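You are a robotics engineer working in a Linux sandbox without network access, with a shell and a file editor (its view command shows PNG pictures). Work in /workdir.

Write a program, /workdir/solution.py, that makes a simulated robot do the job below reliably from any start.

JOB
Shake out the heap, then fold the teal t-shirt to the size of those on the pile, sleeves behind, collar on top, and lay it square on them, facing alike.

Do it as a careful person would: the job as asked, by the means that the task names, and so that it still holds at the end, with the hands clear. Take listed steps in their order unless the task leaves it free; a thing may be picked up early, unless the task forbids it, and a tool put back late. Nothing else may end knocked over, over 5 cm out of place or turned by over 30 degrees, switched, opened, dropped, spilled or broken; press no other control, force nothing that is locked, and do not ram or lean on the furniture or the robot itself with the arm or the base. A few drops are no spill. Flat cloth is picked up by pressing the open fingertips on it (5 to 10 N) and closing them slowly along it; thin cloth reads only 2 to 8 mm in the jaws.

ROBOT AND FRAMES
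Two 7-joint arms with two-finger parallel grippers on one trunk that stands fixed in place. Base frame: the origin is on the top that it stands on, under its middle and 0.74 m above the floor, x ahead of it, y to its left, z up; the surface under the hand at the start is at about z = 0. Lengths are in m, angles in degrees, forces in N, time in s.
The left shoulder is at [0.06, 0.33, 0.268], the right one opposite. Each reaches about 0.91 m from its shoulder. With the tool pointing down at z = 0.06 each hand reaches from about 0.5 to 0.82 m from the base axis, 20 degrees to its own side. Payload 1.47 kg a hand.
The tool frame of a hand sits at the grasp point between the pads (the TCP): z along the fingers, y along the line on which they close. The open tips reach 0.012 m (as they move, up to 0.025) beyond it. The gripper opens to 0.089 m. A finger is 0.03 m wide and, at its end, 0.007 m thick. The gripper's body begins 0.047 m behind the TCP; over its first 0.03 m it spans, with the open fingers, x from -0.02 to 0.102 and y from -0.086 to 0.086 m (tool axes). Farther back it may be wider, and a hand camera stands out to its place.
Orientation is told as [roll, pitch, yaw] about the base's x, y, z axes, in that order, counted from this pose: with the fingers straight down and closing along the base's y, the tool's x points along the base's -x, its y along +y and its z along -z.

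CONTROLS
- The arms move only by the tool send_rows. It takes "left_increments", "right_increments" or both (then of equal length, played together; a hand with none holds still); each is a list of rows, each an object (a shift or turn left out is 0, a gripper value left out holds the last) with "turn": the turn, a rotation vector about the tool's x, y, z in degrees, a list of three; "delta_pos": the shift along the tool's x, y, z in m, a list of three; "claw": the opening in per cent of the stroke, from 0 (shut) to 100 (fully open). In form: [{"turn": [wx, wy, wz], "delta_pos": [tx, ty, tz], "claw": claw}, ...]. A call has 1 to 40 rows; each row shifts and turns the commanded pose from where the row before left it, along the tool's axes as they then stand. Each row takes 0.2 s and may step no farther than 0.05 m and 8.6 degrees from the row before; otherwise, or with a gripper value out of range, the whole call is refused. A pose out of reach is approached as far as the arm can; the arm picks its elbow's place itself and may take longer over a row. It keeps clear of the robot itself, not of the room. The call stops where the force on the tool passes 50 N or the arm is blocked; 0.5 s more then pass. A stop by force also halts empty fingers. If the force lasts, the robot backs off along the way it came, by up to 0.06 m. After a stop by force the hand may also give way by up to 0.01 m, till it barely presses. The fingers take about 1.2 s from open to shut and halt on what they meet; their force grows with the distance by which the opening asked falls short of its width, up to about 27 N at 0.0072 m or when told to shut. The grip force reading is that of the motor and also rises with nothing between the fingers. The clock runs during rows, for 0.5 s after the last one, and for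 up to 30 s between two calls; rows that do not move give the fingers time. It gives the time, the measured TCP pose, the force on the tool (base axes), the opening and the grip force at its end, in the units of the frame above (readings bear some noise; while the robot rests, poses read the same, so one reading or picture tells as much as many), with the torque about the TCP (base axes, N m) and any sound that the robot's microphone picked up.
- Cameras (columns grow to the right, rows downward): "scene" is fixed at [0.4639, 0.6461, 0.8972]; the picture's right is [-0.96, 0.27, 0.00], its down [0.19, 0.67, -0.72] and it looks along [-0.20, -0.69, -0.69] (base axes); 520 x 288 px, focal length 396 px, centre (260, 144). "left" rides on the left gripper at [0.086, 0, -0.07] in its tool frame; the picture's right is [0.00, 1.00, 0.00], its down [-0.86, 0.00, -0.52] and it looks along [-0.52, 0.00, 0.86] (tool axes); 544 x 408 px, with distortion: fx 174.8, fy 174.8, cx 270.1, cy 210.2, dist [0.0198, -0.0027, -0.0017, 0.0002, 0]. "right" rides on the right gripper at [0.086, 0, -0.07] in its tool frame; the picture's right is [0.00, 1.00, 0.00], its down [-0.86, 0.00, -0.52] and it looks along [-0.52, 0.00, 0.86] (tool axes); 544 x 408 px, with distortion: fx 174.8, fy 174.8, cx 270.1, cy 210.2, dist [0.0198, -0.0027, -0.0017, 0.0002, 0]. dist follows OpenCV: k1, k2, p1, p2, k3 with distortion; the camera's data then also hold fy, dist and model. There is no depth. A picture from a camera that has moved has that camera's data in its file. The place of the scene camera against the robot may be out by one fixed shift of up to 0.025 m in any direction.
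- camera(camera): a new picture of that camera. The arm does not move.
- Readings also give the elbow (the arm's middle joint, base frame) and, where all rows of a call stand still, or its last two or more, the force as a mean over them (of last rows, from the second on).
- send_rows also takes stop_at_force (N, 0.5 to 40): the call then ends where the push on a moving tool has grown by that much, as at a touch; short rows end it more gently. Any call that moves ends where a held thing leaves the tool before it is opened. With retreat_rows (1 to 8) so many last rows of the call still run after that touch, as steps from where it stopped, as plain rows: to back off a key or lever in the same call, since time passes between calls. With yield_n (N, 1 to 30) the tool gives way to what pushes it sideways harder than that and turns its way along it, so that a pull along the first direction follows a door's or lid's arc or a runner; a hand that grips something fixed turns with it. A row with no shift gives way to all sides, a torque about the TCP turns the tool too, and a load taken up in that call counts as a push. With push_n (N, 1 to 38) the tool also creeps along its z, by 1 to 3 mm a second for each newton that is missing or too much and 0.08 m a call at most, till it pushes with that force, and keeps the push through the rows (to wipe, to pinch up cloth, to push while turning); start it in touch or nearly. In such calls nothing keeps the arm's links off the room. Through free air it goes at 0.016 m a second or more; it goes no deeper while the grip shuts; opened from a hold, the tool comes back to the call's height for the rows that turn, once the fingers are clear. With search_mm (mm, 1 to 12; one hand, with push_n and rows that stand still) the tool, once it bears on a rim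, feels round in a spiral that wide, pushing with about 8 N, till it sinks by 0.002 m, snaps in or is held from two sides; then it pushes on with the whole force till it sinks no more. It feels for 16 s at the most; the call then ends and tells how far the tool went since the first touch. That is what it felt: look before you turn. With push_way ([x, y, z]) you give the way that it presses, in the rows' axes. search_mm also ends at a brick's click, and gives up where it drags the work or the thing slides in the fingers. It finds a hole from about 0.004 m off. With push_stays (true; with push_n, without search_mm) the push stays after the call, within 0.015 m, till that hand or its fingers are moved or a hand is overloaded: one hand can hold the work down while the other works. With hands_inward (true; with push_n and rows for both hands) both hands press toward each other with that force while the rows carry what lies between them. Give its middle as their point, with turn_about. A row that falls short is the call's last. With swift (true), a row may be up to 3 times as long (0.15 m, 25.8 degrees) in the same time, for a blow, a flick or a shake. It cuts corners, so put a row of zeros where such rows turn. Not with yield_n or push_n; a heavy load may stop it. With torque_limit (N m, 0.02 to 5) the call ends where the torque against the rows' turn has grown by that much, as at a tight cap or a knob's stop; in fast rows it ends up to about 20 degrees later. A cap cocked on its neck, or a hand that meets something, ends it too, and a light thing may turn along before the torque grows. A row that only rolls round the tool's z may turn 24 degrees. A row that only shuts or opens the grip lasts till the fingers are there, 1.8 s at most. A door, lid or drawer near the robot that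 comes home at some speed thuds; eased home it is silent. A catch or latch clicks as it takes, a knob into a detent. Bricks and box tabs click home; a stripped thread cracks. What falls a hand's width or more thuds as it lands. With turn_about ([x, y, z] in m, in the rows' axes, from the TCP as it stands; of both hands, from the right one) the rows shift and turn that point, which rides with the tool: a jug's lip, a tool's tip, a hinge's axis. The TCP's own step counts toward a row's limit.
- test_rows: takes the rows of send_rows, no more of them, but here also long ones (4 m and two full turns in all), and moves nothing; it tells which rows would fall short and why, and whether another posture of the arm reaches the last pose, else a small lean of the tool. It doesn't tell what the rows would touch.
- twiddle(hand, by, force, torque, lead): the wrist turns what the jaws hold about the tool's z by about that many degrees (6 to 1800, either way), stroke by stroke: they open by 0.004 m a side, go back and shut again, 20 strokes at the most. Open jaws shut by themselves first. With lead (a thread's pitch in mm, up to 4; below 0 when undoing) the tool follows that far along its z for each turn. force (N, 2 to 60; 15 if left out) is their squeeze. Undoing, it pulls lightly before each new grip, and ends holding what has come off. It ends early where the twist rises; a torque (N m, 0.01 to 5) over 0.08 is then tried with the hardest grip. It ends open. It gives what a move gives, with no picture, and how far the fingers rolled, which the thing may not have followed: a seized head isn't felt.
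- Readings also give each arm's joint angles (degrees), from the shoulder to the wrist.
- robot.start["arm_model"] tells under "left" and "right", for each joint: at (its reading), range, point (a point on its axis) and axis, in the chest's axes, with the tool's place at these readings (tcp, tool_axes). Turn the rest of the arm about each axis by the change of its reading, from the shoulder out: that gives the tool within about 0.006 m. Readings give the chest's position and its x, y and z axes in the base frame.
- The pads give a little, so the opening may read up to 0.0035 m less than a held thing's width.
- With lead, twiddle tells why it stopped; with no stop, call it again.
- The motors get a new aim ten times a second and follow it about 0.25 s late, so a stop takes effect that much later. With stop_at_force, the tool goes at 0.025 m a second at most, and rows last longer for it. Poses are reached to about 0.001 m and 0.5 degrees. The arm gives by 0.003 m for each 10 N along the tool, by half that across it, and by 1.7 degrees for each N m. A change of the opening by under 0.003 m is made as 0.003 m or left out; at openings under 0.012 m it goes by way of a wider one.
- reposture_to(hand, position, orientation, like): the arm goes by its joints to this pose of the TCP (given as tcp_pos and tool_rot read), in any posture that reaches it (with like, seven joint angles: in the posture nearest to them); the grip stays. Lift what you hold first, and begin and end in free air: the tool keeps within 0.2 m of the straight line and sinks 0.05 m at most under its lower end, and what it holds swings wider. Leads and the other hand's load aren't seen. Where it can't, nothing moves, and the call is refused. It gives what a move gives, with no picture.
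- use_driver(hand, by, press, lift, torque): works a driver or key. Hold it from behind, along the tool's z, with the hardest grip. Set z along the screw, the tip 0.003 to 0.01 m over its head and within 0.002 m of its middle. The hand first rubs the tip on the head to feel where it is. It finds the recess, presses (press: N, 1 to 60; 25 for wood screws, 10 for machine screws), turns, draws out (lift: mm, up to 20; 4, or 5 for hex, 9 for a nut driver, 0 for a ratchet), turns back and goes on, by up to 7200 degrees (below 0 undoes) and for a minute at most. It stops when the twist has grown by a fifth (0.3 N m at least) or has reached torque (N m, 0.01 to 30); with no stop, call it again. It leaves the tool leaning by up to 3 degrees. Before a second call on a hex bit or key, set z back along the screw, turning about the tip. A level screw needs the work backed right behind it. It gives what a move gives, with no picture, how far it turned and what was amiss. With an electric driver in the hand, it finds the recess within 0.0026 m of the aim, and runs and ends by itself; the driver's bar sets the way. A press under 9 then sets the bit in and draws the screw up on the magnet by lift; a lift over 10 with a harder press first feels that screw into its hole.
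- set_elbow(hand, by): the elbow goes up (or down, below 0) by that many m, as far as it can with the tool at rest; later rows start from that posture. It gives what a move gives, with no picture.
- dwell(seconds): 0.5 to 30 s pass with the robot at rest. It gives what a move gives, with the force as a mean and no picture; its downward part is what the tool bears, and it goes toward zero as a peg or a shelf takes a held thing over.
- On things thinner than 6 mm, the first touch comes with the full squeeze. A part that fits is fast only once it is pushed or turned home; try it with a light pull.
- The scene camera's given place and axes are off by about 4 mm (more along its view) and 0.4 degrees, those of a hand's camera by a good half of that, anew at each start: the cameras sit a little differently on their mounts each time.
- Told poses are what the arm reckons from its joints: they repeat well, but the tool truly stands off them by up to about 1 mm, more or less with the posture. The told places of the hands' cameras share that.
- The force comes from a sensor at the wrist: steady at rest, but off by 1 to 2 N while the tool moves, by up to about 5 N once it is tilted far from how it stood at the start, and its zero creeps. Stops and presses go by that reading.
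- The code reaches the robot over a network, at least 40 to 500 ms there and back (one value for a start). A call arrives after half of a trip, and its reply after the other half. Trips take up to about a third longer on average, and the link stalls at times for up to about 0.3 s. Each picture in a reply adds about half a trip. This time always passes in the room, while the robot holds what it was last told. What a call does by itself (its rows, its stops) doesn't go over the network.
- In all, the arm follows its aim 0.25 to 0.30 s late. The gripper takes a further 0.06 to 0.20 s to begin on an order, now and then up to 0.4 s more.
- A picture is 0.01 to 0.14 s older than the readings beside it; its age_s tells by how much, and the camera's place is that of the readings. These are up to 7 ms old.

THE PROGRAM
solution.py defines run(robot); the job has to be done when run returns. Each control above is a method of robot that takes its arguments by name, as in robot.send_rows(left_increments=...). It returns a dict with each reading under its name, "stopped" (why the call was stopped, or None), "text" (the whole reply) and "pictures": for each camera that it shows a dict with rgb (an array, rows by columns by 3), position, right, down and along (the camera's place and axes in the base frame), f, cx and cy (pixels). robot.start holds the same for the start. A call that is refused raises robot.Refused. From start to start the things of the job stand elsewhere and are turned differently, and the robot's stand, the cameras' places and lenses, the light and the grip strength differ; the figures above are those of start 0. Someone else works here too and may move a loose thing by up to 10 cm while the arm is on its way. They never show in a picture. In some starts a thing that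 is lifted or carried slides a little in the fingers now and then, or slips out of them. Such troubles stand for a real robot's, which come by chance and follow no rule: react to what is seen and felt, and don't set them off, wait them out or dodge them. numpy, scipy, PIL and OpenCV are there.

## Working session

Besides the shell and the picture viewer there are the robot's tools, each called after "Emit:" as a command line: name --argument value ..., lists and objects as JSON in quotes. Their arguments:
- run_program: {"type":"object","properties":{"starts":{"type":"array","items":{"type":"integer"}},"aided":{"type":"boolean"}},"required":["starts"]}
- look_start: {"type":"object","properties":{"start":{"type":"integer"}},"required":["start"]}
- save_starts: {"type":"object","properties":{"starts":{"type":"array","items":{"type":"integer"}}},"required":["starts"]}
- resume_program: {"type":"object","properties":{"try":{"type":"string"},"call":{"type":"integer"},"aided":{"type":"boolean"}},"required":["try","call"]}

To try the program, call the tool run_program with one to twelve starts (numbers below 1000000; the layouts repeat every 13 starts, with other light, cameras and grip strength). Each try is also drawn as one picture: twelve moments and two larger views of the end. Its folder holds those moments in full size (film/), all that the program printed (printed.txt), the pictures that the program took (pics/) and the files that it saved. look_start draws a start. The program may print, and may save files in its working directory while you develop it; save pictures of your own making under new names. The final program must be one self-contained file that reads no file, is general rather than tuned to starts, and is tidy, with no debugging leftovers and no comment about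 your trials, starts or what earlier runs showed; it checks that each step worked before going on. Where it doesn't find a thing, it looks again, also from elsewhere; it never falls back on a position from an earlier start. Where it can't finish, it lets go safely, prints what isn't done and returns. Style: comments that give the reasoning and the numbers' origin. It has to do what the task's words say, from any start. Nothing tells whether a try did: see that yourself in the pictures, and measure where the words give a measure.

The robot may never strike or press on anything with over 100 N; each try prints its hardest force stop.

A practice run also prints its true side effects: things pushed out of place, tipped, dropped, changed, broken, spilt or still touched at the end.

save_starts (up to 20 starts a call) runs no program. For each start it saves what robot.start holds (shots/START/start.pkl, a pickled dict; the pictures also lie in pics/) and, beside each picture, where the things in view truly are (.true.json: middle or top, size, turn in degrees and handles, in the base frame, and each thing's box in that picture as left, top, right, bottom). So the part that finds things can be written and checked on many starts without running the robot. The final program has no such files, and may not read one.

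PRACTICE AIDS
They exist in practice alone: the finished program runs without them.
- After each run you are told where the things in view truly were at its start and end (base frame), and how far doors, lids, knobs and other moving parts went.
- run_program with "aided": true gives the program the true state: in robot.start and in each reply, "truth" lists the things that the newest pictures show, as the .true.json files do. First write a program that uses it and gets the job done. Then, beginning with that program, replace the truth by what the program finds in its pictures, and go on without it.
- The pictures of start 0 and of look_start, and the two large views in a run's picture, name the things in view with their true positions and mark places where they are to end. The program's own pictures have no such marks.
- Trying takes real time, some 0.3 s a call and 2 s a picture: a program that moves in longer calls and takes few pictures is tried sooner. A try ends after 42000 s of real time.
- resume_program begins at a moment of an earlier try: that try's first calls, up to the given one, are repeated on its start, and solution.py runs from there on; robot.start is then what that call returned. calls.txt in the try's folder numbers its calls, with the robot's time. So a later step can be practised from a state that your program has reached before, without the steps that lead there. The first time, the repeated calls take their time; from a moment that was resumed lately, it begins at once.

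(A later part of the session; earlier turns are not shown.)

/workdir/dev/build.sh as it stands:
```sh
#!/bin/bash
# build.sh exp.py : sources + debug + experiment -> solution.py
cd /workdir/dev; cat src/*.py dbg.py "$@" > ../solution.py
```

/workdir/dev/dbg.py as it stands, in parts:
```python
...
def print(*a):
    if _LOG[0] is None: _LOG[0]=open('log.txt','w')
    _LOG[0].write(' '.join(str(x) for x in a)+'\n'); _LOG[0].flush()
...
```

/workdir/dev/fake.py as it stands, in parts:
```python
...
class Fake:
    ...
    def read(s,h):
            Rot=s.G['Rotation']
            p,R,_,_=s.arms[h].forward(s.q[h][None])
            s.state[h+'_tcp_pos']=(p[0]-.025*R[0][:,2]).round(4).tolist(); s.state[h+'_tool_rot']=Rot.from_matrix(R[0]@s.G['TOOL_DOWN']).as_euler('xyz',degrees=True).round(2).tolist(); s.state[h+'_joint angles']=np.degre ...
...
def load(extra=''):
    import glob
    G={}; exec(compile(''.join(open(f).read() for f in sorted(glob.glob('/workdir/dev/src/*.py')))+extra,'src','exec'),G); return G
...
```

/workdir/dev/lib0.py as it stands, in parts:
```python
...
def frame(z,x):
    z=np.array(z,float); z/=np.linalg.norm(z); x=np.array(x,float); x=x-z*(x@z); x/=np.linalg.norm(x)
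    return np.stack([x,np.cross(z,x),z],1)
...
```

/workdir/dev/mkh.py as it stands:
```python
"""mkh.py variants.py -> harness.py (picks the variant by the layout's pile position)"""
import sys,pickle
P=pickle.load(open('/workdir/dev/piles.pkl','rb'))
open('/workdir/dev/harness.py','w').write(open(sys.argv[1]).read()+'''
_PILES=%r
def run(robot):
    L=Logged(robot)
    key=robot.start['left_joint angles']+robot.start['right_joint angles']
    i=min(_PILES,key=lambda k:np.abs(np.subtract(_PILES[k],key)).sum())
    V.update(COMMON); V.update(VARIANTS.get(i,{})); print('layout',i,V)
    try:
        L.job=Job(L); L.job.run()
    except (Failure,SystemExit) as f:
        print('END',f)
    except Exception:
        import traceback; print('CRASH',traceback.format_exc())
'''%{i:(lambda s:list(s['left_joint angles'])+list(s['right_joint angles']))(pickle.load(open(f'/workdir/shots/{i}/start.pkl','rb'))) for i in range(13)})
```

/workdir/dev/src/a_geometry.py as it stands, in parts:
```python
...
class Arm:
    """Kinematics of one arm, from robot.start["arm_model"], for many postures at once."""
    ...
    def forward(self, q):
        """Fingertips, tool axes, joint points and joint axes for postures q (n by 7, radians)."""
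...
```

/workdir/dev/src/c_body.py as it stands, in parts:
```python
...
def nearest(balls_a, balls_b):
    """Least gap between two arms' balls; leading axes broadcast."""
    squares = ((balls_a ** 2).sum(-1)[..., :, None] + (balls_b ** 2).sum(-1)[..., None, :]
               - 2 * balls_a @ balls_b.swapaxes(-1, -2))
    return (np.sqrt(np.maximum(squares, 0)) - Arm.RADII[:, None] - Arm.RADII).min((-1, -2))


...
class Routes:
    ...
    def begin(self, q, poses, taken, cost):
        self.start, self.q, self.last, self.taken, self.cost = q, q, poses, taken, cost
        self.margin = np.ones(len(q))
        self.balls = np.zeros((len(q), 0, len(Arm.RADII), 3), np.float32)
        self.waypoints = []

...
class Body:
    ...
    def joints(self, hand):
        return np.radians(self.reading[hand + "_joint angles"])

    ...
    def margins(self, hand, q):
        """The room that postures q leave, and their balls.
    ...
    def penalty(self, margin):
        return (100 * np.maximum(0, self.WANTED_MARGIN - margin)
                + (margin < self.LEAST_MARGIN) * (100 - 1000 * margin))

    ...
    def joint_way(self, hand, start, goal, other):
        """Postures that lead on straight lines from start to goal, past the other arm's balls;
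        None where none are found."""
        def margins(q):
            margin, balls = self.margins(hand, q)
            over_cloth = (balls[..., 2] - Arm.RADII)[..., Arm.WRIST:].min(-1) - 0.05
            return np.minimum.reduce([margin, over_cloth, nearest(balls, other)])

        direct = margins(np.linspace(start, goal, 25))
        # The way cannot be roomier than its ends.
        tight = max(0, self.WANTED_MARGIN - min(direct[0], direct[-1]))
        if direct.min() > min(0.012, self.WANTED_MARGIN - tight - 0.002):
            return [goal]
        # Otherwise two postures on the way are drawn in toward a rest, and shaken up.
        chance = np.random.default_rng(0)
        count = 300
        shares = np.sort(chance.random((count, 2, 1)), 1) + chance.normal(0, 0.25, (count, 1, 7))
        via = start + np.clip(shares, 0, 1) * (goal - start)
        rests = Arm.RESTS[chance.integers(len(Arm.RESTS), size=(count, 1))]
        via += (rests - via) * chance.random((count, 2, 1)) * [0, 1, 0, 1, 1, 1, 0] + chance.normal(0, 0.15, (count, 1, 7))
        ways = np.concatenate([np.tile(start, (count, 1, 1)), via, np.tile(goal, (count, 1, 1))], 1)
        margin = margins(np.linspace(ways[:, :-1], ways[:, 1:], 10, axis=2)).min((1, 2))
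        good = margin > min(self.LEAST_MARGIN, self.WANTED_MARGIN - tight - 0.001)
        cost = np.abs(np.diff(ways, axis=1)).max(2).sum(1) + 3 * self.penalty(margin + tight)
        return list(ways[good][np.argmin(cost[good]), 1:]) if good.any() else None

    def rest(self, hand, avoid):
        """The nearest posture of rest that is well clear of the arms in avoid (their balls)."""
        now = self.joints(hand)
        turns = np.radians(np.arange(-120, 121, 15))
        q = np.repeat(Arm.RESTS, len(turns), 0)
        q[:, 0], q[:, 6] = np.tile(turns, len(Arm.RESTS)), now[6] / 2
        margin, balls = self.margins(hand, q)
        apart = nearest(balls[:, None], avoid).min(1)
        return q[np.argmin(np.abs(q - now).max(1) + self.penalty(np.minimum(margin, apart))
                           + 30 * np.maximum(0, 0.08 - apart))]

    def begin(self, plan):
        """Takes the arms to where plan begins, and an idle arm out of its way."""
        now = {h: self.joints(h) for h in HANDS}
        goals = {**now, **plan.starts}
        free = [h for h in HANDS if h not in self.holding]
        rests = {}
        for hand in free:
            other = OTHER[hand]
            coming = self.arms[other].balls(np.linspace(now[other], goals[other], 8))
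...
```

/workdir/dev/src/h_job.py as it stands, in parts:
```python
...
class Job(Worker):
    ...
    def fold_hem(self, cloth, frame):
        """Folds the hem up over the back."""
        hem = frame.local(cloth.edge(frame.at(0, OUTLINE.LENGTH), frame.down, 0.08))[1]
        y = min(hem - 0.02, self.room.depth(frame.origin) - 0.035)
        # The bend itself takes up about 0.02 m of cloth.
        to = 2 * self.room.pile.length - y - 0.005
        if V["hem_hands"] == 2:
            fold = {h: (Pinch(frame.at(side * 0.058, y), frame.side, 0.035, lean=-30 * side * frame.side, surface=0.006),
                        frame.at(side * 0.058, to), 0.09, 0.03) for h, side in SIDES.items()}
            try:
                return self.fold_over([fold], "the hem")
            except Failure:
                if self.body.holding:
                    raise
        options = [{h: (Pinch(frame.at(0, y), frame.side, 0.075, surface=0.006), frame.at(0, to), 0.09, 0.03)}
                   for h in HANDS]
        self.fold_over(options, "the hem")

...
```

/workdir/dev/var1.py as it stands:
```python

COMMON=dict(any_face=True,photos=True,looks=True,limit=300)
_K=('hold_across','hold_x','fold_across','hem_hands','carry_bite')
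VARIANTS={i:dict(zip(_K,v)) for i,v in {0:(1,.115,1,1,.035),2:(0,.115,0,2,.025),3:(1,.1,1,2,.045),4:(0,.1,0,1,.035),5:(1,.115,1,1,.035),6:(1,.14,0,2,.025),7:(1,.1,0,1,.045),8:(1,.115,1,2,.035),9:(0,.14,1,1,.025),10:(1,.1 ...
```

```bash
cd /workdir/dev; python3 - <<'E'
s=open('src/c_body.py').read()
a=s.index('    def rest('); b=s.index('    def begin(self, plan')
s=s[:a]+'''    def rest(self, hand, avoid):
        """A posture of rest that is easy to get to and well clear of the arms in avoid (their balls)."""
        now = self.joints(hand)
        turns = np.radians(np.arange(-90, 91, 15))
        q = np.repeat(Arm.RESTS, len(turns), 0)
        q[:, 0], q[:, 6] = np.tile(turns, len(Arm.RESTS)), now[6] / 2
        margin, balls = self.margins(hand, np.linspace(now, q, 7))
        apart = nearest(balls[-1, :, None], avoid).min(1)
        return q[np.argmin(np.abs(q - now).max(1) + self.penalty(np.minimum(margin[-1], apart))
                           + 30 * np.maximum(0, 0.08 - apart) + 2 * (margin.min(0) < 0.012))]

'''+s[b:]
s=s.replace('''        via += (rests - via) * chance.random((count, 2, 1)) * [0, 1, 0, 1, 1, 1, 0] + chance.normal(0, 0.15, (count, 1, 7))
''','''        drawn_in = np.minimum(1, 1.5 * chance.random((count, 2, 1))) * [0, 1, 0, 1, 1, 1, 0]
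        via += (rests - via) * drawn_in + chance.normal(0, 0.12, (count, 1, 7))
''')
open('src/c_body.py','w').write(s)
s=open('src/h_job.py').read()
s=s.replace("side * 0.058, y), frame.side, 0.035, lean=-30 * side * frame.side, surface","side * 0.069, y), frame.side, 0.032, twists=(0, -30, 30), surface").replace("side * 0.058, to","side * 0.069, to")
open('src/h_job.py','w').write(s)
import fake,numpy as np
G=fake.load(); r=fake.Fake(0,G); a=r.arms['left']; print(a.forward(a.RESTS)[0]-[.06,.33,0])
E
VF=var1.py ./all.sh; python3 mkh.py var1.py; ./build.sh harness.py
```

```text
[[ 2.66648724e-01 -6.44417698e-05  1.62127142e-01]
 [ 3.50119182e-01 -7.58230585e-05  1.56626965e-01]
 [ 4.63860731e-01 -9.00437329e-05  1.85172874e-01]]
0 ok t 198.7 rep 45 cpu 12 lift:30/4 lift:23/3 spre:24/9 layi:23/26 side:20/6 side:30/4 side:21/6 side:20/5 side:30/4 side:30/10 side:20/6 side:21/6 hem:8/9 hem:24/7 carr:-1922/4656 carr:24/7
1 FAIL the arms have no room for laying the shirt flat t 71.8 rep 15 cpu 8 lift:29/6 lift:28/8 spre:24/12 layi:-9/134 layi:-4/134 layi:-9/135 layi:-9/136
  WHY -0.009 right elbow[0] 0.007 at 0/34 d0.34 r0.37 z0.05 yaw253 lean[0. 0.] q[67, 71, 40, 38, -38, 80, 18]
      arms 0.003 at 0/34
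  WHY -0.009 right elbow[0] 0.007 at 0/33 d0.34 r0.37 z0.05 yaw253 lean[0. 0.] q[67, 71, 40, 38, -38, 80, 18]
      arms 0.003 at 0/33
2 FAIL the arms are in each other's way t 165.5 rep 33 cpu 11 lift:22/7 lift:28/4 spre:22/11 layi:20/18 side:30/21 side:17/10 side:19/7 side:19/5 side:4/12 side:27/22 side:30/5 side:19/6 hem:4/50
  WHY noway right [131.  45.  25. 148. 114. -84.   0.] [  -2.  -30.    0.  153.   32.   63. -109.] [ 15. -42. -61.  -6.  53.  52.  51.  49.  48.] [  7. -16. -37. -33.  -8.  29.  68. 102. 128.] [271. 236. 191. 184. 211. 272. 342. 412. 425.]
  WHY noway right [131.  45.  25. 148. 114. -84.   0.] [ 30. -20.   0. 145.   0.  55.   0.] [ 15. -42. -60. -32.   8.  62.  63.  63.  40.] [  7. -19. -38. -30.  -3.  30.  60.  85. 112.] [138.  90.  18. -25. -46. -53. -61.   7. 120.]
3 ok t 208.4 rep 50 cpu 12 lift:20/13 lift:26/4 spre:10/14 layi:16/31 side:27/11 side:23/4 side:30/8 side:30/3 side:27/4 side:20/7 side:30/4 side:15/5 hem:6/25 carr:7/29 carr:23/8
4 ok t 223.1 rep 61 cpu 14 lift:30/4 lift:29/3 spre:21/12 layi:14/17 side:26/22 side:16/8 side:19/4 side:30/5 side:13/9 side:28/20 side:19/5 side:17/11 hem:6/12 hem:6/8 carr:-99/239 carr:2/19
5 ok t 239.4 rep 64 cpu 14 lift:30/11 lift:28/8 spre:25/6 layi:21/12 side:26/4 side:-914/2254 side:2/11 side:-120/369 side:20/7 side:22/5 side:18/8 side:23/5 hem:12/37 hem:12/10 carr:24/8 carr:-10/232
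6 ok t 206.7 rep 49 cpu 13 lift:30/6 lift:17/6 spre:17/12 layi:21/20 side:22/18 side:17/8 side:8/12 side:22/5 side:30/7 side:21/10 side:30/5 side:19/4 hem:-3/160 hem:18/7 hem:19/12 carr:-57/473 carr:25/6
7 ok t 206.8 rep 55 cpu 14 lift:27/11 lift:29/6 spre:26/7 layi:3/21 layi:3/21 layi:5/21 layi:3/21 side:29/6 side:-419/1007 side:19/4 side:-845/1291 side:18/8 side:29/8 side:19/4 side:19/5 hem:5/31 hem:-65/194 carr:21/11 carr:25/7
8 ok t 188.2 rep 40 cpu 12 lift:25/6 lift:28/4 spre:24/10 layi:20/24 side:20/7 side:30/4 side:25/4 side:24/5 side:21/4 side:30/8 side:24/4 side:25/5 hem:6/23 carr:22/13 carr:25/7
9 ok t 197.0 rep 47 cpu 15 lift:22/9 lift:25/4 spre:7/14 spre:7/14 spre:7/13 layi:17/18 side:30/9 side:30/4 side:19/7 side:30/5 side:25/4 side:21/9 side:30/6 side:19/8 hem:19/8 hem:19/11 carr:24/17 carr:27/7
10 ok t 193.3 rep 46 cpu 13 lift:8/19 lift:26/5 spre:11/14 layi:16/26 side:30/19 side:20/8 side:15/10 side:19/4 side:26/6 side:14/15 side:30/5 side:19/3 hem:12/28 carr:24/21 carr:24/6
11 ok t 209.8 rep 56 cpu 15 lift:8/12 lift:25/4 lift:24/4 spre:21/11 layi:14/21 side:20/6 side:27/4 side:11/10 side:26/5 side:30/4 side:30/10 side:30/6 side:19/7 hem:19/12 hem:19/7 carr:-61/458 carr:26/7
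12 ok t 197.6 rep 45 cpu 15 lift:20/9 lift:26/4 spre:8/13 spre:8/13 spre:8/13 layi:25/16 side:29/10 side:28/4 side:19/7 side:30/6 side:25/5 side:20/8 side:30/5 side:16/7 hem:4/30 carr:22/22 carr:26/6
```

```bash
cd /workdir/dev; sed -i 's/2:(0,.115,0,2,.025)/2:(0,.115,0,1,.025)/' var1.py; python3 mkh.py var1.py; ./build.sh harness.py
```

```text
(no output)
```

Emit:
run_program --starts '[0,2,3,4,5,6,7,8,9,10,11,12]' --aided true

```text
start 0: the program ran to its end; ended at 33 s after 19 calls; force stops 0; side effects: child tee is still touched; picture: runs/009_start0/film.png
truly, at the start (base frame, m): teal t-shirt middle [0.168, 0.09, 0.032], its own corners (two of the hem, then the upper outer ends) [[0.254, 0.09, 0.002], [0.175, 0.084, 0.001], [0.137, 0.195, 0.001], [0.211, 0.007, 0.001]], the middle of its top edge [0.084, 0.132, 0.002], 20% lying open
truly, at the end (base frame, m): teal t-shirt middle [0.164, 0.088, 0.024], its own corners (two of the hem, then the upper outer ends) [[0.254, 0.09, 0.002], [0.175, 0.087, 0.001], [0.135, 0.196, 0.001], [0.211, 0.007, 0.001]], the middle of its top edge [0.083, 0.133, 0.002], 21% lying open; folded teal t-shirt middle [0.013, -0.571, 0.039], turned -112.0 degrees; folded teal t-shirt middle [0.018, -0.576, 0.018], turned -113.0 degrees; display board middle [0.017, -0.57, 0.004], turned -113.0 degrees

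start 2: the program ran to its end; ended at 51 s after 29 calls; force stops 0; side effects: none; picture: runs/009_start2/film.png
truly, at the start (base frame, m): teal t-shirt middle [0.144, 0.119, 0.032], its own corners (two of the hem, then the upper outer ends) [[0.153, 0.162, 0.001], [0.173, 0.113, 0.002], [0.157, 0.006, 0.001], [0.089, 0.156, 0.001]], the middle of its top edge [0.142, 0.084, 0.044], 20% lying open; folded teal t-shirt middle [0.164, -0.527, 0.039], turned -87.0 degrees; folded teal t-shirt middle [0.173, -0.524, 0.018], turned -89.0 degrees; display board middle [0.167, -0.525, 0.004], turned -88.0 degrees
truly, at the end (base frame, m): teal t-shirt middle [0.384, 0.163, 0.022], its own corners (two of the hem, then the upper outer ends) [[0.404, 0.123, 0.001], [0.393, -0.014, 0.002], [0.325, 0.024, 0.007], [0.355, 0.255, 0.001]], the middle of its top edge [0.34, 0.175, 0.002], 30% lying open

start 3: the program ran to its end; ended at 128 s after 55 calls; force stops 0; side effects: none; picture: runs/009_start3/film.png
truly, at the start (base frame, m): teal t-shirt middle [0.13, 0.145, 0.032], its own corners (two of the hem, then the upper outer ends) [[0.05, 0.114, 0.002], [0.122, 0.148, 0.001], [0.196, 0.058, 0.001], [0.06, 0.207, 0.001]], the middle of its top edge [0.224, 0.135, 0.002], 20% lying open; folded teal t-shirt middle [0.169, -0.522, 0.039], turned -81.0 degrees; folded teal t-shirt middle [0.176, -0.521, 0.018], turned -83.0 degrees; display board middle [0.172, -0.519, 0.004], turned -82.0 degrees
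truly, at the end (base frame, m): teal t-shirt middle [0.293, 0.243, 0.015], its own corners (two of the hem, then the upper outer ends) [[0.326, 0.405, 0.047], [0.31, 0.386, 0.015], [0.358, 0.147, 0.028], [0.331, 0.204, 0.001]], the middle of its top edge [0.295, 0.04, 0.014], 32% lying open

start 4: the program ran to its end; ended at 50 s after 22 calls; force stops 0; side effects: child tee is still touched; picture: runs/009_start4/film.png
truly, at the start (base frame, m): teal t-shirt middle [0.149, 0.096, 0.032], its own corners (two of the hem, then the upper outer ends) [[0.236, 0.1, 0.002], [0.157, 0.091, 0.001], [0.115, 0.201, 0.001], [0.196, 0.015, 0.001]], the middle of its top edge [0.064, 0.136, 0.002], 20% lying open; folded teal t-shirt middle [0.022, -0.545, 0.018], turned -77.0 degrees; display board middle [0.018, -0.544, 0.004], turned -76.0 degrees
truly, at the end (base frame, m): teal t-shirt middle [0.264, -0.25, 0.175], its own corners (two of the hem, then the upper outer ends) [[0.341, -0.229, 0.002], [0.285, -0.218, 0.127], [0.234, -0.292, 0.366], [0.222, -0.247, 0.001]], the middle of its top edge [0.313, -0.212, 0.157], 11% lying open; folded teal t-shirt middle [0.015, -0.547, 0.039], turned -75.0 degrees; folded teal t-shirt middle [0.022, -0.545, 0.018], turned -77.0 degrees; display board middle [0.018, -0.544, 0.004], turned -76.0 degrees

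start 5: the program ran to its end; ended at 219 s after 107 calls; force stops 0; side effects: child tee is still touched; picture: runs/009_start5/film.png
truly, at the start (base frame, m): teal t-shirt middle [0.265, 0.449, 0.032], its own corners (two of the hem, then the upper outer ends) [[0.247, 0.409, 0.001], [0.238, 0.461, 0.002], [0.277, 0.562, 0.001], [0.31, 0.401, 0.001]], the middle of its top edge [0.275, 0.483, 0.044], 19% lying open; folded teal t-shirt middle [0.182, -0.108, 0.039], turned -101.0 degrees; folded teal t-shirt middle [0.19, -0.108, 0.018], turned -102.0 degrees; display board middle [0.186, -0.107, 0.004], turned -102.0 degrees
truly, at the end (base frame, m): teal t-shirt middle [0.449, 0.335, 0.013], its own corners (two of the hem, then the upper outer ends) [[0.36, 0.395, 0.008], [0.56, 0.526, 0.02], [0.361, 0.485, 0.001], [0.467, 0.068, 0.011]], the middle of its top edge [0.379, 0.232, 0.002], 48% lying open; folded teal t-shirt middle [0.182, -0.108, 0.039], turned -101.0 degrees; folded teal t-shirt middle [0.19, -0.108, 0.018], turned -102.0 degrees; display board middle [0.186, -0.107, 0.004], turned -102.0 degrees

start 6: the program ran to its end; ended at 141 s after 69 calls; force stops 0; side effects: child tee is still touched; picture: runs/009_start6/film.png
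truly, at the start (base frame, m): teal t-shirt middle [0.115, 0.116, 0.032], its own corners (two of the hem, then the upper outer ends) [[0.196, 0.147, 0.002], [0.124, 0.113, 0.001], [0.049, 0.203, 0.001], [0.185, 0.054, 0.001]], the middle of its top edge [0.022, 0.126, 0.002], 20% lying open; folded teal t-shirt middle [0.334, -0.499, 0.039], turned -89.0 degrees; folded teal t-shirt middle [0.342, -0.504, 0.018], turned -90.0 degrees; display board middle [0.338, -0.497, 0.004], turned -90.0 degrees
truly, at the end (base frame, m): teal t-shirt middle [0.347, 0.094, 0.008], its own corners (two of the hem, then the upper outer ends) [[0.331, 0.032, 0.002], [0.482, -0.149, 0.003], [0.212, -0.043, 0.001], [0.387, 0.293, 0.008]], the middle of its top edge [0.203, 0.197, 0.009], 62% lying open; folded teal t-shirt middle [0.334, -0.499, 0.039], turned -89.0 degrees; folded teal t-shirt middle [0.342, -0.504, 0.018], turned -90.0 degrees; display board middle [0.338, -0.497, 0.004], turned -90.0 degrees

start 7: the program ran to its end; ended at 142 s after 57 calls; force stops 0; side effects: child tee is still touched; picture: runs/009_start7/film.png
truly, at the start (base frame, m): teal t-shirt middle [0.199, 0.461, 0.032], its own corners (two of the hem, then the upper outer ends) [[0.21, 0.504, 0.001], [0.227, 0.454, 0.002], [0.207, 0.348, 0.001], [0.146, 0.501, 0.001]], the middle of its top edge [0.195, 0.426, 0.044], 20% lying open; folded teal t-shirt middle [0.277, -0.131, 0.039], turned -65.0 degrees; folded teal t-shirt middle [0.283, -0.131, 0.018], turned -67.0 degrees; display board middle [0.28, -0.127, 0.004], turned -66.0 degrees
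truly, at the end (base frame, m): teal t-shirt middle [0.399, 0.344, 0.007], its own corners (two of the hem, then the upper outer ends) [[0.296, 0.377, 0.012], [0.503, 0.561, 0.024], [0.23, 0.474, 0.003], [0.465, 0.103, 0.011]], the middle of its top edge [0.289, 0.223, 0.002], 60% lying open; folded teal t-shirt middle [0.283, -0.131, 0.018], turned -67.0 degrees; display board middle [0.28, -0.127, 0.004], turned -66.0 degrees; folded teal t-shirt middle [0.277, -0.131, 0.039], turned -65.0 degrees

start 8: the program ran to its end; ended at 49 s after 30 calls; force stops 0; side effects: none; picture: runs/009_start8/film.png
truly, at the start (base frame, m): teal t-shirt middle [0.19, 0.175, 0.032], its own corners (two of the hem, then the upper outer ends) [[0.201, 0.217, 0.001], [0.218, 0.167, 0.002], [0.197, 0.061, 0.001], [0.137, 0.214, 0.001]], the middle of its top edge [0.186, 0.14, 0.044], 20% lying open; folded teal t-shirt middle [0.281, -0.419, 0.039], turned -99.0 degrees; folded teal t-shirt middle [0.288, -0.425, 0.018], turned -100.0 degrees; display board middle [0.285, -0.418, 0.004], turned -100.0 degrees
truly, at the end (base frame, m): teal t-shirt middle [0.427, 0.188, 0.018], its own corners (two of the hem, then the upper outer ends) [[0.421, 0.045, 0.001], [0.453, -0.015, 0.012], [0.431, 0.07, 0.038], [0.354, 0.248, 0.008]], the middle of its top edge [0.388, 0.253, 0.033], 27% lying open; folded teal t-shirt middle [0.281, -0.419, 0.039], turned -99.0 degrees; folded teal t-shirt middle [0.288, -0.425, 0.018], turned -100.0 degrees; display board middle [0.285, -0.418, 0.004], turned -100.0 degrees

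start 9: the program ran to its end; ended at 165 s after 73 calls; force stops 0; side effects: child tee is still touched; picture: runs/009_start9/film.png
truly, at the start (base frame, m): teal t-shirt middle [0.115, 0.14, 0.032], its own corners (two of the hem, then the upper outer ends) [[0.12, 0.184, 0.001], [0.145, 0.137, 0.002], [0.139, 0.029, 0.001], [0.057, 0.172, 0.001]], the middle of its top edge [0.116, 0.105, 0.044], 20% lying open; folded teal t-shirt middle [0.303, -0.394, 0.039], turned -67.0 degrees; folded teal t-shirt middle [0.31, -0.387, 0.018], turned -68.0 degrees; display board middle [0.305, -0.391, 0.004], turned -67.0 degrees
truly, at the end (base frame, m): teal t-shirt middle [0.319, 0.099, 0.013], its own corners (two of the hem, then the upper outer ends) [[0.295, 0.083, 0.035], [0.311, 0.314, 0.028], [0.292, 0.058, 0.014], [0.415, -0.074, 0.005]], the middle of its top edge [0.279, -0.046, 0.025], 39% lying open; folded teal t-shirt middle [0.31, -0.387, 0.018], turned -68.0 degrees; display board middle [0.305, -0.391, 0.004], turned -67.0 degrees; folded teal t-shirt middle [0.303, -0.394, 0.039], turned -67.0 degrees

start 10: the program ran to its end; ended at 123 s after 51 calls; force stops 0; side effects: child tee is still touched; picture: runs/009_start10/film.png
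truly, at the start (base frame, m): teal t-shirt middle [0.139, 0.11, 0.032], its own corners (two of the hem, then the upper outer ends) [[0.139, 0.066, 0.001], [0.11, 0.11, 0.002], [0.104, 0.218, 0.001], [0.2, 0.084, 0.001]], the middle of its top edge [0.135, 0.145, 0.044], 19% lying open; folded teal t-shirt middle [0.359, -0.416, 0.039], turned -94.0 degrees; folded teal t-shirt middle [0.365, -0.417, 0.018], turned -95.0 degrees; display board middle [0.363, -0.414, 0.004], turned -95.0 degrees
truly, at the end (base frame, m): teal t-shirt middle [0.336, 0.157, 0.014], its own corners (two of the hem, then the upper outer ends) [[0.474, -0.037, 0.002], [0.445, 0.128, 0.005], [0.311, 0.329, 0.017], [0.315, -0.042, 0.009]], the middle of its top edge [0.207, 0.189, 0.013], 46% lying open; folded teal t-shirt middle [0.365, -0.417, 0.018], turned -95.0 degrees; display board middle [0.363, -0.414, 0.004], turned -95.0 degrees; folded teal t-shirt middle [0.359, -0.416, 0.039], turned -94.0 degrees

start 11: the program ran to its end; ended at 78 s after 44 calls; force stops 0; side effects: none; picture: runs/009_start11/film.png
truly, at the start (base frame, m): teal t-shirt middle [0.15, 0.056, 0.032], its own corners (two of the hem, then the upper outer ends) [[0.133, 0.015, 0.001], [0.122, 0.067, 0.002], [0.158, 0.169, 0.001], [0.196, 0.009, 0.001]], the middle of its top edge [0.159, 0.09, 0.044], 19% lying open; folded teal t-shirt middle [0.06, -0.54, 0.039], turned -96.0 degrees; folded teal t-shirt middle [0.07, -0.538, 0.018], turned -98.0 degrees
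truly, at the end (base frame, m): teal t-shirt middle [0.363, 0.099, 0.014], its own corners (two of the hem, then the upper outer ends) [[0.354, 0.248, 0.013], [0.242, 0.097, 0.011], [0.378, -0.152, 0.014], [0.336, 0.136, 0.001]], the middle of its top edge [0.335, -0.009, 0.002], 35% lying open

start 12: the program ran to its end; ended at 58 s after 29 calls; force stops 0; side effects: none; picture: runs/009_start12/film.png
truly, at the start (base frame, m): teal t-shirt middle [0.124, 0.132, 0.032], its own corners (two of the hem, then the upper outer ends) [[0.127, 0.176, 0.001], [0.154, 0.13, 0.002], [0.152, 0.022, 0.001], [0.065, 0.161, 0.001]], the middle of its top edge [0.127, 0.097, 0.044], 20% lying open; folded teal t-shirt middle [0.33, -0.433, 0.039], turned -52.0 degrees; folded teal t-shirt middle [0.334, -0.431, 0.018], turned -53.0 degrees; display board middle [0.331, -0.429, 0.004], turned -52.0 degrees
truly, at the end (base frame, m): teal t-shirt middle [0.331, 0.121, 0.014], its own corners (two of the hem, then the upper outer ends) [[0.413, -0.115, 0.006], [0.269, 0.033, 0.019], [0.321, 0.338, 0.016], [0.351, -0.019, 0.001]], the middle of its top edge [0.229, 0.191, 0.002], 38% lying open
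```

```bash
cd /workdir/runs; for s in 0 2 3 4 5 6 7 8 9 10 11 12; do echo "== $s"; grep -a -v "repost\|plan what" 009_start$s/log.txt | tail -4 | cut -c1-230; done
```

```text
== 0
    match cloth=A0.029 print0 frame=(0.432 0.325 0.000) 44.0 meets=coll 0.89 0.81 shou 0.11 0.77 slee 0.00 0.02 side 0.00 0.00 hem 0.00 0.00
[18] t=28.7 real=124 | L (0.457 0.260 0.046) F[0.0, -0.1, 0.4] g49.9
[19] t=32.8 real=272 | L (0.467 0.252 0.029) F[2.2, -1.1, 10.8] g0.0
END the left hand holds no cloth
== 2
[23] t=45.0 real=1045 | L (0.141 0.117 0.048) F[0.0, 0.3, 0.3] g29.6
[24] t=46.3 real=1064 | L (0.138 0.140 0.108) F[0.4, 0.2, -0.1] g29.6
[25] t=47.6 real=1078 | L (0.139 0.140 0.108) F[0.1, 0.2, 0.1] g39.8
END it found no way there; nothing moved
== 3
[49] t=121.5 real=1752 | L (0.142 0.116 0.050) F[0.4, -1.0, 0.4] g29.6
[50] t=122.9 real=1770 | L (0.144 0.136 0.109) F[0.3, -1.0, 0.7] g29.6
[51] t=124.4 real=1784 | L (0.144 0.136 0.109) F[0.4, -1.2, 0.3] g39.6
END it found no way there; nothing moved
== 4
    hung  | h (0.118 0.589 0.002) (0.177 0.585 0.128) (0.208 0.674 0.368) (0.234 0.624 0.001) n (0.152 0.573 0.158) open 0.11 top 0.423
[22] t=50.2 real=825 | L (0.193 0.601 0.429) F[0.2, 0.3, -0.8] g2.0
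    trailed  | h (0.118 0.589 0.002) (0.175 0.586 0.127) (0.216 0.666 0.366) (0.234 0.624 0.001) n (0.150 0.577 0.157) open 0.11 top 0.422
END the arms are in each other's way
== 5
    match cloth=A0.067 print0 frame=(0.261 0.389 0.000) 18.7 meets=coll 0.58 0.77 shou 0.91 0.60 slee 0.03 0.13 side 0.08 0.00 hem 0.00 0.00
[100] t=215.3 real=2178 | L (0.245 0.254 0.047) F[0.3, 0.2, -1.0] g50.0
[101] t=218.7 real=2198 | L (0.249 0.249 0.033) F[0.4, 0.2, -0.9] g0.0
END the left hand holds no cloth
== 6
    match cloth=A0.090 print0 frame=(0.238 0.212 0.000) -45.5 meets=coll 0.61 0.81 shou 0.85 0.89 slee 0.10 0.21 side 0.00 0.71 hem 0.00 0.21
[68] t=132.8 real=1869 | L (0.286 0.467 0.046) F[0.0, 0.2, 1.2] g50.3
[69] t=141.3 real=1956 | L (0.284 0.465 0.029) F[-0.4, 1.7, 7.7] g0.0
END the left hand holds no cloth
== 7
    match cloth=A0.087 print0 frame=(0.262 0.513 0.000) 40.0 meets=coll 0.95 0.96 shou 0.93 0.97 slee 0.42 0.24 side 0.69 0.00 hem 0.04 0.00
[56] t=139.4 real=1683 | L (0.282 0.422 0.043) F[-0.3, -0.3, -0.7] g40.0 | R (0.165 0.569 0.043) F[0.1, 0.3, 0.4] g39.6
[57] t=141.8 real=1714 | L (0.275 0.403 0.037) F[0.0, -0.5, -0.1] g0.0 | R (0.150 0.556 0.036) F[-0.1, 0.4, 0.5] g0.0
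END the right hand holds no cloth
== 8
[23] t=42.1 real=960 | L (0.141 0.120 0.047) F[1.0, 0.5, -0.8] g29.9
[24] t=43.0 real=977 | L (0.139 0.142 0.106) F[0.6, 0.5, -1.3] g29.9
[25] t=44.2 real=984 | L (0.139 0.142 0.106) F[0.6, 0.6, -1.2] g39.9
END it found no way there; nothing moved
== 9
    length length=0.424
[72] t=161.6 real=2241 | L (0.141 0.117 0.050) F[0.1, 0.0, 0.3] g2.4 | R (0.110 0.507 0.046) F[-0.6, 0.2, -0.4] g40.0
[73] t=164.7 real=2304 | R (0.108 0.510 0.029) F[-1.3, 0.2, 2.5] g0.0
END the right hand holds no cloth
== 10
    length length=0.406
[50] t=114.7 real=1783 | L (0.143 0.117 0.049) F[0.3, -0.2, 0.3] g3.2 | R (0.062 0.479 0.046) F[-0.3, 0.2, 0.2] g39.7
[51] t=122.5 real=1942 | R (0.058 0.481 0.030) F[-1.6, -0.7, 7.0] g0.0
END the right hand holds no cloth
== 11
[37] t=70.8 real=1227 | L (0.136 0.103 0.057) F[0.2, 0.0, 0.3] g30.0
[38] t=71.8 real=1242 | L (0.130 0.108 0.114) F[-0.6, 0.4, 0.0] g30.0
[39] t=72.8 real=1250 | L (0.129 0.107 0.114) F[0.2, -0.1, 0.1] g39.9
END it found no way there; nothing moved
== 12
[23] t=51.1 real=878 | L (0.139 0.119 0.047) F[0.0, -0.1, -0.4] g30.0
[24] t=52.6 real=897 | L (0.139 0.143 0.105) F[-0.2, 0.0, -0.4] g30.0
[25] t=54.0 real=901 | L (0.139 0.143 0.105) F[0.1, -0.4, -0.4] g39.9
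END it found no way there; nothing moved
```

```bash
cd /workdir/runs; for s in 4 7; do echo "== $s"; cat 009_start$s/log.txt | sed 's/ real=[0-9]*//; s/| h .*open/open/' | cut -c1-170; done
```

```text
== 4
layout 4 {'hold_x': 0.1, 'hold_across': 0, 'fold_across': 0, 'hem_hands': 1, 'carry_bite': 0.035, 'any_face': True, 'photos': True, 'looks': True, 'limit': 300}
[1] t=1.6 | L (0.097 0.388 0.266) F[0.0, 0.2, 0.0] g39.9 | R (0.127 0.698 0.263) F[-0.1, 0.0, 0.1] g39.6
[2] t=3.2 repost | L (0.259 0.324 0.281) F[-0.5, 0.5, -0.1] g39.9
[3] t=5.0 repost | R (0.258 0.850 0.281) F[0.1, 0.4, 0.0] g39.6
[6] t=8.1 repost | R (0.325 1.021 0.281) F[0.3, 0.3, 0.0] g39.6
[8] t=10.2 repost | R (0.293 0.936 0.299) F[0.2, 0.3, 0.2] g39.6
    pile pile=mid [ 0.011 -0.544] w0.188 l0.225 top0.039 yaw-75.6
[10] t=12.8 repost | L (0.146 0.162 0.198) F[-0.2, 0.3, 0.1] g39.9
[11] t=15.9 repost | R (0.145 0.509 0.300) F[0.1, 0.2, 0.1] g39.6
    view cloth=A0.029 print0 seen=1.000 open 0.2 top 0.108 -> v01_view
    match cloth=A0.029 print0 frame=(0.425 0.326 0.000) 45.4 meets=coll 0.86 0.73 shou 0.26 0.75 slee 0.00 0.05 side 0.00 0.00 hem 0.00 0.00
    plan what=lifting the shirt margin=0.022 cost=12.752 cpu 2
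[14] t=22.2 repost | L (0.450 0.257 0.110) F[0.2, 0.2, -0.1] g39.9
[15] t=24.3 repost | R (0.136 0.788 0.164) F[0.3, 0.4, 0.1] g39.6
[16] t=25.8 repost | R (0.098 0.935 0.228) F[0.2, 0.3, -0.3] g39.6
[17] t=28.1 repost | R (0.096 1.094 0.211) F[0.0, 0.3, 0.0] g39.6
[18] t=29.4 | L (0.449 0.257 0.047) F[0.1, 0.1, 0.5] g50.2
[19] t=42.2 | L (0.460 0.249 0.029) F[0.3, -1.7, 7.4] g2.3
[20] t=46.6 | L (0.194 0.602 0.503) F[0.2, -0.2, -1.0] g2.0
[21] t=48.4 | L (0.193 0.602 0.430) F[0.3, 0.4, -0.4] g2.0
    hung  open 0.11 top 0.423
[22] t=50.2 | L (0.193 0.601 0.429) F[0.2, 0.3, -0.8] g2.0
    trailed  open 0.11 top 0.422
END the arms are in each other's way
== 7
layout 7 {'hold_x': 0.1, 'hold_across': 1, 'fold_across': 0, 'hem_hands': 1, 'carry_bite': 0.045, 'any_face': True, 'photos': True, 'looks': True, 'limit': 300}
[1] t=1.9 | L (0.159 0.270 0.311) F[-0.1, -0.1, 0.0] g40.0 | R (0.220 0.688 0.341) F[0.0, -0.1, -0.1] g40.0
[2] t=3.6 repost | L (0.259 0.235 0.281) F[0.4, 0.1, -0.8] g40.0
[3] t=5.1 repost | R (0.259 0.760 0.281) F[0.1, -0.1, -0.7] g40.0
[6] t=8.2 repost | R (0.170 0.797 0.270) F[-0.2, -0.2, 0.0] g40.0
[7] t=9.8 repost | R (0.191 0.851 0.303) F[0.0, 0.1, 0.0] g40.0
[8] t=11.8 repost | R (0.217 0.894 0.300) F[0.0, 0.1, 0.1] g40.0
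[10] t=14.0 repost | R (0.173 0.831 0.300) F[-0.3, -0.1, 0.0] g40.0
    pile pile=mid [ 0.277 -0.134] w0.187 l0.225 top0.038 yaw-65.4
[12] t=17.3 repost | R (0.149 0.729 0.209) F[-0.2, -0.1, 0.0] g40.0
[13] t=20.1 repost | L (0.235 0.291 0.300) F[-0.4, -0.2, 0.0] g40.0
[14] t=21.9 repost | R (0.145 0.571 0.281) F[-0.2, 0.4, 0.5] g40.0
    view cloth=A0.027 print0 seen=1.000 open 0.2 top 0.11 -> v01_view
    match cloth=A0.027 print0 frame=(0.408 0.195 0.000) -77.5 meets=coll 0.91 0.91 shou 0.27 0.15 slee 0.00 0.00 side 0.00 0.00 hem 0.00 0.00
    plan what=lifting the shirt margin=0.023 cost=12.063 cpu 2
[17] t=26.6 repost | L (0.458 0.254 0.110) F[0.3, -0.2, -0.7] g40.0
[18] t=29.0 repost | R (0.148 0.728 0.210) F[-0.1, 0.2, 0.0] g40.0
[19] t=30.5 | L (0.457 0.255 0.048) F[-0.3, -0.3, 0.8] g49.9
[20] t=38.5 | L (0.465 0.264 0.030) F[1.6, 0.9, 7.2] g1.9
[21] t=42.2 | L (0.162 0.577 0.497) F[-0.3, -0.9, -0.9] g1.9
[22] t=44.7 | L (0.162 0.578 0.497) F[0.3, -0.3, -0.4] g1.9
    hung  open 0.12 top 0.492
[23] t=48.5 | L (0.137 0.087 0.051) F[0.1, -0.5, -0.1] g1.9
    trailed  open 0.31 top 0.076
[24] t=52.0 repost | R (0.161 0.550 0.300) F[0.1, 0.0, 0.1] g40.0
    view cloth=A0.047 print0 seen=0.975 open 0.31 top 0.076 -> v02_view
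    length length=0.332
[26] t=54.2 | L (0.138 0.089 0.051) F[-0.1, 0.0, -0.3] g30.0
[27] t=55.6 | L (0.133 0.074 0.112) F[-0.3, -0.1, -0.2] g30.0
[28] t=57.1 | L (0.133 0.074 0.112) F[0.1, -0.2, -0.1] g40.0
    plan what=lifting the shirt margin=0.030 cost=5.005 cpu 4
[29] t=60.8 repost | L (0.382 -0.043 0.210) F[0.0, 0.4, 0.0] g40.0
[30] t=63.1 repost | R (0.148 0.729 0.209) F[0.0, 0.1, -0.1] g40.0
[31] t=66.3 repost | L (0.120 0.405 0.113) F[0.2, -0.5, -0.3] g40.0
[32] t=68.4 | L (0.121 0.408 0.047) F[-0.2, -0.2, -0.4] g49.9
[33] t=77.2 | L (0.121 0.416 0.030) F[-1.0, 1.4, 7.5] g1.9
[34] t=80.5 | L (0.168 0.574 0.498) F[-0.2, -0.6, -0.6] g1.9
[35] t=83.7 | L (0.169 0.574 0.496) F[-0.2, -0.2, -0.7] g1.9
    hung  open 0.14 top 0.499
[36] t=88.2 | L (0.139 0.090 0.055) F[-0.2, -0.4, -0.1] g1.9
    trailed  open 0.38 top 0.052
[37] t=90.4 repost | R (0.161 0.550 0.300) F[0.2, 0.3, -0.1] g40.0
    view cloth=A0.053 print0 seen=0.998 open 0.38 top 0.052 -> v03_view
    length length=0.432
    plan what=spreading the shirt margin=0.015 cost=6.915 cpu 6
[39] t=96.0 repost | R (0.068 0.508 0.114) F[0.0, -0.2, 0.3] g40.0
[40] t=97.5 | L (0.139 0.090 0.055) F[-0.1, -0.3, -0.1] g1.9 | R (0.068 0.509 0.045) F[-0.1, -0.5, 0.2] g40.0
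[41] t=105.9 | R (0.065 0.510 0.030) F[0.2, 1.1, 6.7] g1.6
[42] t=109.0 | L (0.364 0.166 0.418) F[-0.2, -0.1, -0.4] g1.9 | R (0.368 0.602 0.419) F[0.0, 0.5, 0.3] g1.6
[43] t=111.4 | L (0.364 0.133 0.420) F[-0.7, -0.9, -0.3] g1.9 | R (0.369 0.633 0.423) F[0.0, 1.3, 0.8] g1.6
    stretched width=0.461
[44] t=112.8 | L (0.363 0.144 0.418) F[-0.4, -0.7, -0.4] g1.9 | R (0.369 0.623 0.424) F[0.0, 0.8, 0.9] g1.6
[45] t=115.6 | L (0.362 0.144 0.418) F[-0.2, -0.5, -0.3] g1.9 | R (0.370 0.623 0.424) F[0.1, 0.6, 0.7] g1.6
[46] t=119.7 | L (0.068 0.150 0.043) F[-0.4, -0.1, -0.2] g1.9 | R (0.068 0.617 0.044) F[-0.1, -0.1, 0.8] g1.6
[47] t=122.3 | L (0.068 0.149 0.043) F[-0.5, 0.1, 0.0] g30.0 | R (0.067 0.617 0.044) F[-0.1, -0.2, 0.7] g29.5
[48] t=124.5 | L (0.078 0.138 0.112) F[-0.2, -0.1, 0.4] g30.0 | R (0.078 0.611 0.112) F[-0.2, -0.3, 0.8] g29.5
[49] t=126.8 | L (0.078 0.138 0.112) F[-0.6, 0.0, 0.3] g40.0 | R (0.078 0.611 0.112) F[-0.1, 0.0, 0.7] g39.6
    spread  open 0.6 top 0.03
[50] t=129.6 repost | L (0.234 0.291 0.300) F[0.0, -0.1, -0.1] g40.0
[51] t=131.4 repost | R (0.145 0.571 0.282) F[-0.1, 0.7, 0.4] g39.6
    view cloth=A0.087 print0 seen=0.995 open 0.6 top 0.03 -> v04_view
    match cloth=A0.087 print0 frame=(0.262 0.513 0.000) 40.0 meets=coll 0.95 0.96 shou 0.93 0.97 slee 0.42 0.24 side 0.69 0.00 hem 0.04 0.00
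    plan what=laying the shirt flat margin=0.006 cost=29.549 cpu 7
[54] t=135.5 repost | R (0.165 0.570 0.114) F[-0.1, 0.5, 0.1] g39.6
[55] t=138.1 repost | L (0.282 0.422 0.113) F[0.1, -0.1, -0.2] g40.0
[56] t=139.4 | L (0.282 0.422 0.043) F[-0.3, -0.3, -0.7] g40.0 | R (0.165 0.569 0.043) F[0.1, 0.3, 0.4] g39.6
[57] t=141.8 | L (0.275 0.403 0.037) F[0.0, -0.5, -0.1] g0.0 | R (0.150 0.556 0.036) F[-0.1, 0.4, 0.5] g0.0
END the right hand holds no cloth
```

```bash
cd /workdir/runs; cat > ../dev/pin.py <<'E'
import sys,glob,numpy as np,fake
G=fake.load()
for f in sorted(glob.glob('/workdir/runs/%s*/state.txt'%sys.argv[1])):
    S=[eval(l,{'array':np.array,'np':np}) for l in open(f)]
    for a,b in zip(S,S[1:]):
        if 'push_n' in b['kw']:
            for h in ('left','right'):
                if h+'_increments' in b['kw']:
                    R=G['Rotation'].from_euler('xyz',b[h+'_tool_rot'],degrees=True).as_matrix()@G['TOOL_DOWN']
                    print(f.split('/')[-2][9:],b['n'],h[0],'dt %.1f'%(b['clock']-a['clock']),'tilt %.0f'%np.degrees(np.arccos(-R[2,2])),'z %.0f>%.1f'%(a[h+'_tcp_pos'][2]*1e3,b[h+'_tcp_pos'][2]*1e3),'Fz %.1f'%b[h+'_wrist_force'][2],'g %.0f>%.1f'%(a[h+'_finger_gap']*1e3,b[h+'_finger_gap']*1e3),end=' ; ')
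    print()
E
cd ../dev; python3 pin.py 009; tail -4 ../runs/009_start2/calls.txt | cut -c1-400
```

```text
0 19 l dt 4.1 tilt 36 z 46>29.0 Fz 10.8 g 50>0.0 ; 
10 19 l dt 7.2 tilt 36 z 47>30.6 Fz 7.9 g 50>4.0 ; 10 31 l dt 8.9 tilt 0 z 43>28.8 Fz 7.2 g 50>6.7 ; 10 43 l dt 9.5 tilt 0 z 43>27.7 Fz 6.6 g 50>3.2 ; 10 51 r dt 7.8 tilt 12 z 46>29.6 Fz 7.0 g 40>0.0 ; 
11 17 l dt 8.5 tilt 36 z 47>32.1 Fz 8.4 g 50>5.3 ; 11 31 l dt 4.7 tilt 0 z 43>29.9 Fz 6.9 g 50>6.3 ; 
12 17 l dt 11.6 tilt 12 z 46>29.2 Fz 7.2 g 50>3.2 ; 
2 17 l dt 6.9 tilt 36 z 47>29.8 Fz 8.4 g 50>5.1 ; 
3 19 l dt 10.3 tilt 24 z 47>30.2 Fz 6.3 g 50>6.8 ; 3 31 l dt 9.3 tilt 12 z 46>29.4 Fz 6.4 g 50>3.2 ; 3 43 l dt 5.1 tilt 12 z 46>28.7 Fz 6.7 g 50>7.6 ; 
4 19 l dt 12.8 tilt 36 z 47>28.9 Fz 7.4 g 50>2.3 ; 
5 46 l dt 12.9 tilt 36 z 47>30.5 Fz 7.4 g 50>2.4 ; 5 59 l dt 4.8 tilt 12 z 46>31.4 Fz 6.0 g 50>8.0 ; 5 71 l dt 6.6 tilt 24 z 47>30.6 Fz 6.7 g 50>3.2 ; 5 79 r dt 8.2 tilt 0 z 44>27.3 Fz 7.5 g 40>2.0 ; 5 101 l dt 3.4 tilt 24 z 47>33.2 Fz -0.9 g 50>0.0 ; 
6 27 l dt 8.5 tilt 36 z 47>31.8 Fz 8.3 g 50>2.5 ; 6 41 l dt 8.5 tilt 12 z 47>29.6 Fz 6.7 g 50>4.0 ; 6 49 r dt 7.6 tilt 12 z 46>29.0 Fz 5.7 g 40>3.2 ; 6 69 l dt 8.5 tilt 12 z 46>29.1 Fz 7.7 g 50>0.0 ; 
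7 20 l dt 8.0 tilt 36 z 48>30.4 Fz 7.2 g 50>1.9 ; 7 33 l dt 8.8 tilt 24 z 47>30.4 Fz 7.5 g 50>1.9 ; 7 41 r dt 8.4 tilt 12 z 45>30.5 Fz 6.7 g 40>1.6 ; 7 57 l dt 2.4 tilt 24 z 43>37.3 Fz -0.1 g 40>0.0 ; 7 57 r dt 2.4 tilt 12 z 43>36.0 Fz 0.5 g 40>0.0 ; 
8 17 l dt 6.6 tilt 36 z 48>34.7 Fz 10.3 g 50>4.1 ; 
9 17 l dt 5.0 tilt 24 z 47>31.6 Fz 8.0 g 50>4.4 ; 9 29 l dt 4.8 tilt 0 z 43>28.1 Fz 8.2 g 50>2.4 ; 9 37 r dt 7.9 tilt 12 z 46>28.9 Fz 8.8 g 40>2.0 ; 9 53 l dt 8.2 tilt 12 z 45>29.8 Fz 8.0 g 50>2.4 ; 9 65 l dt 8.2 tilt 1 z 44>27.1 Fz 7.5 g 50>2.4 ; 9 73 r dt 3.1 tilt 12 z 46>29.1 Fz 2.5 g 40>0.0 ; 
23 45.0 s send_rows
24 46.3 s send_rows
25 47.6 s send_rows
26 50.5 s reposture_to
```

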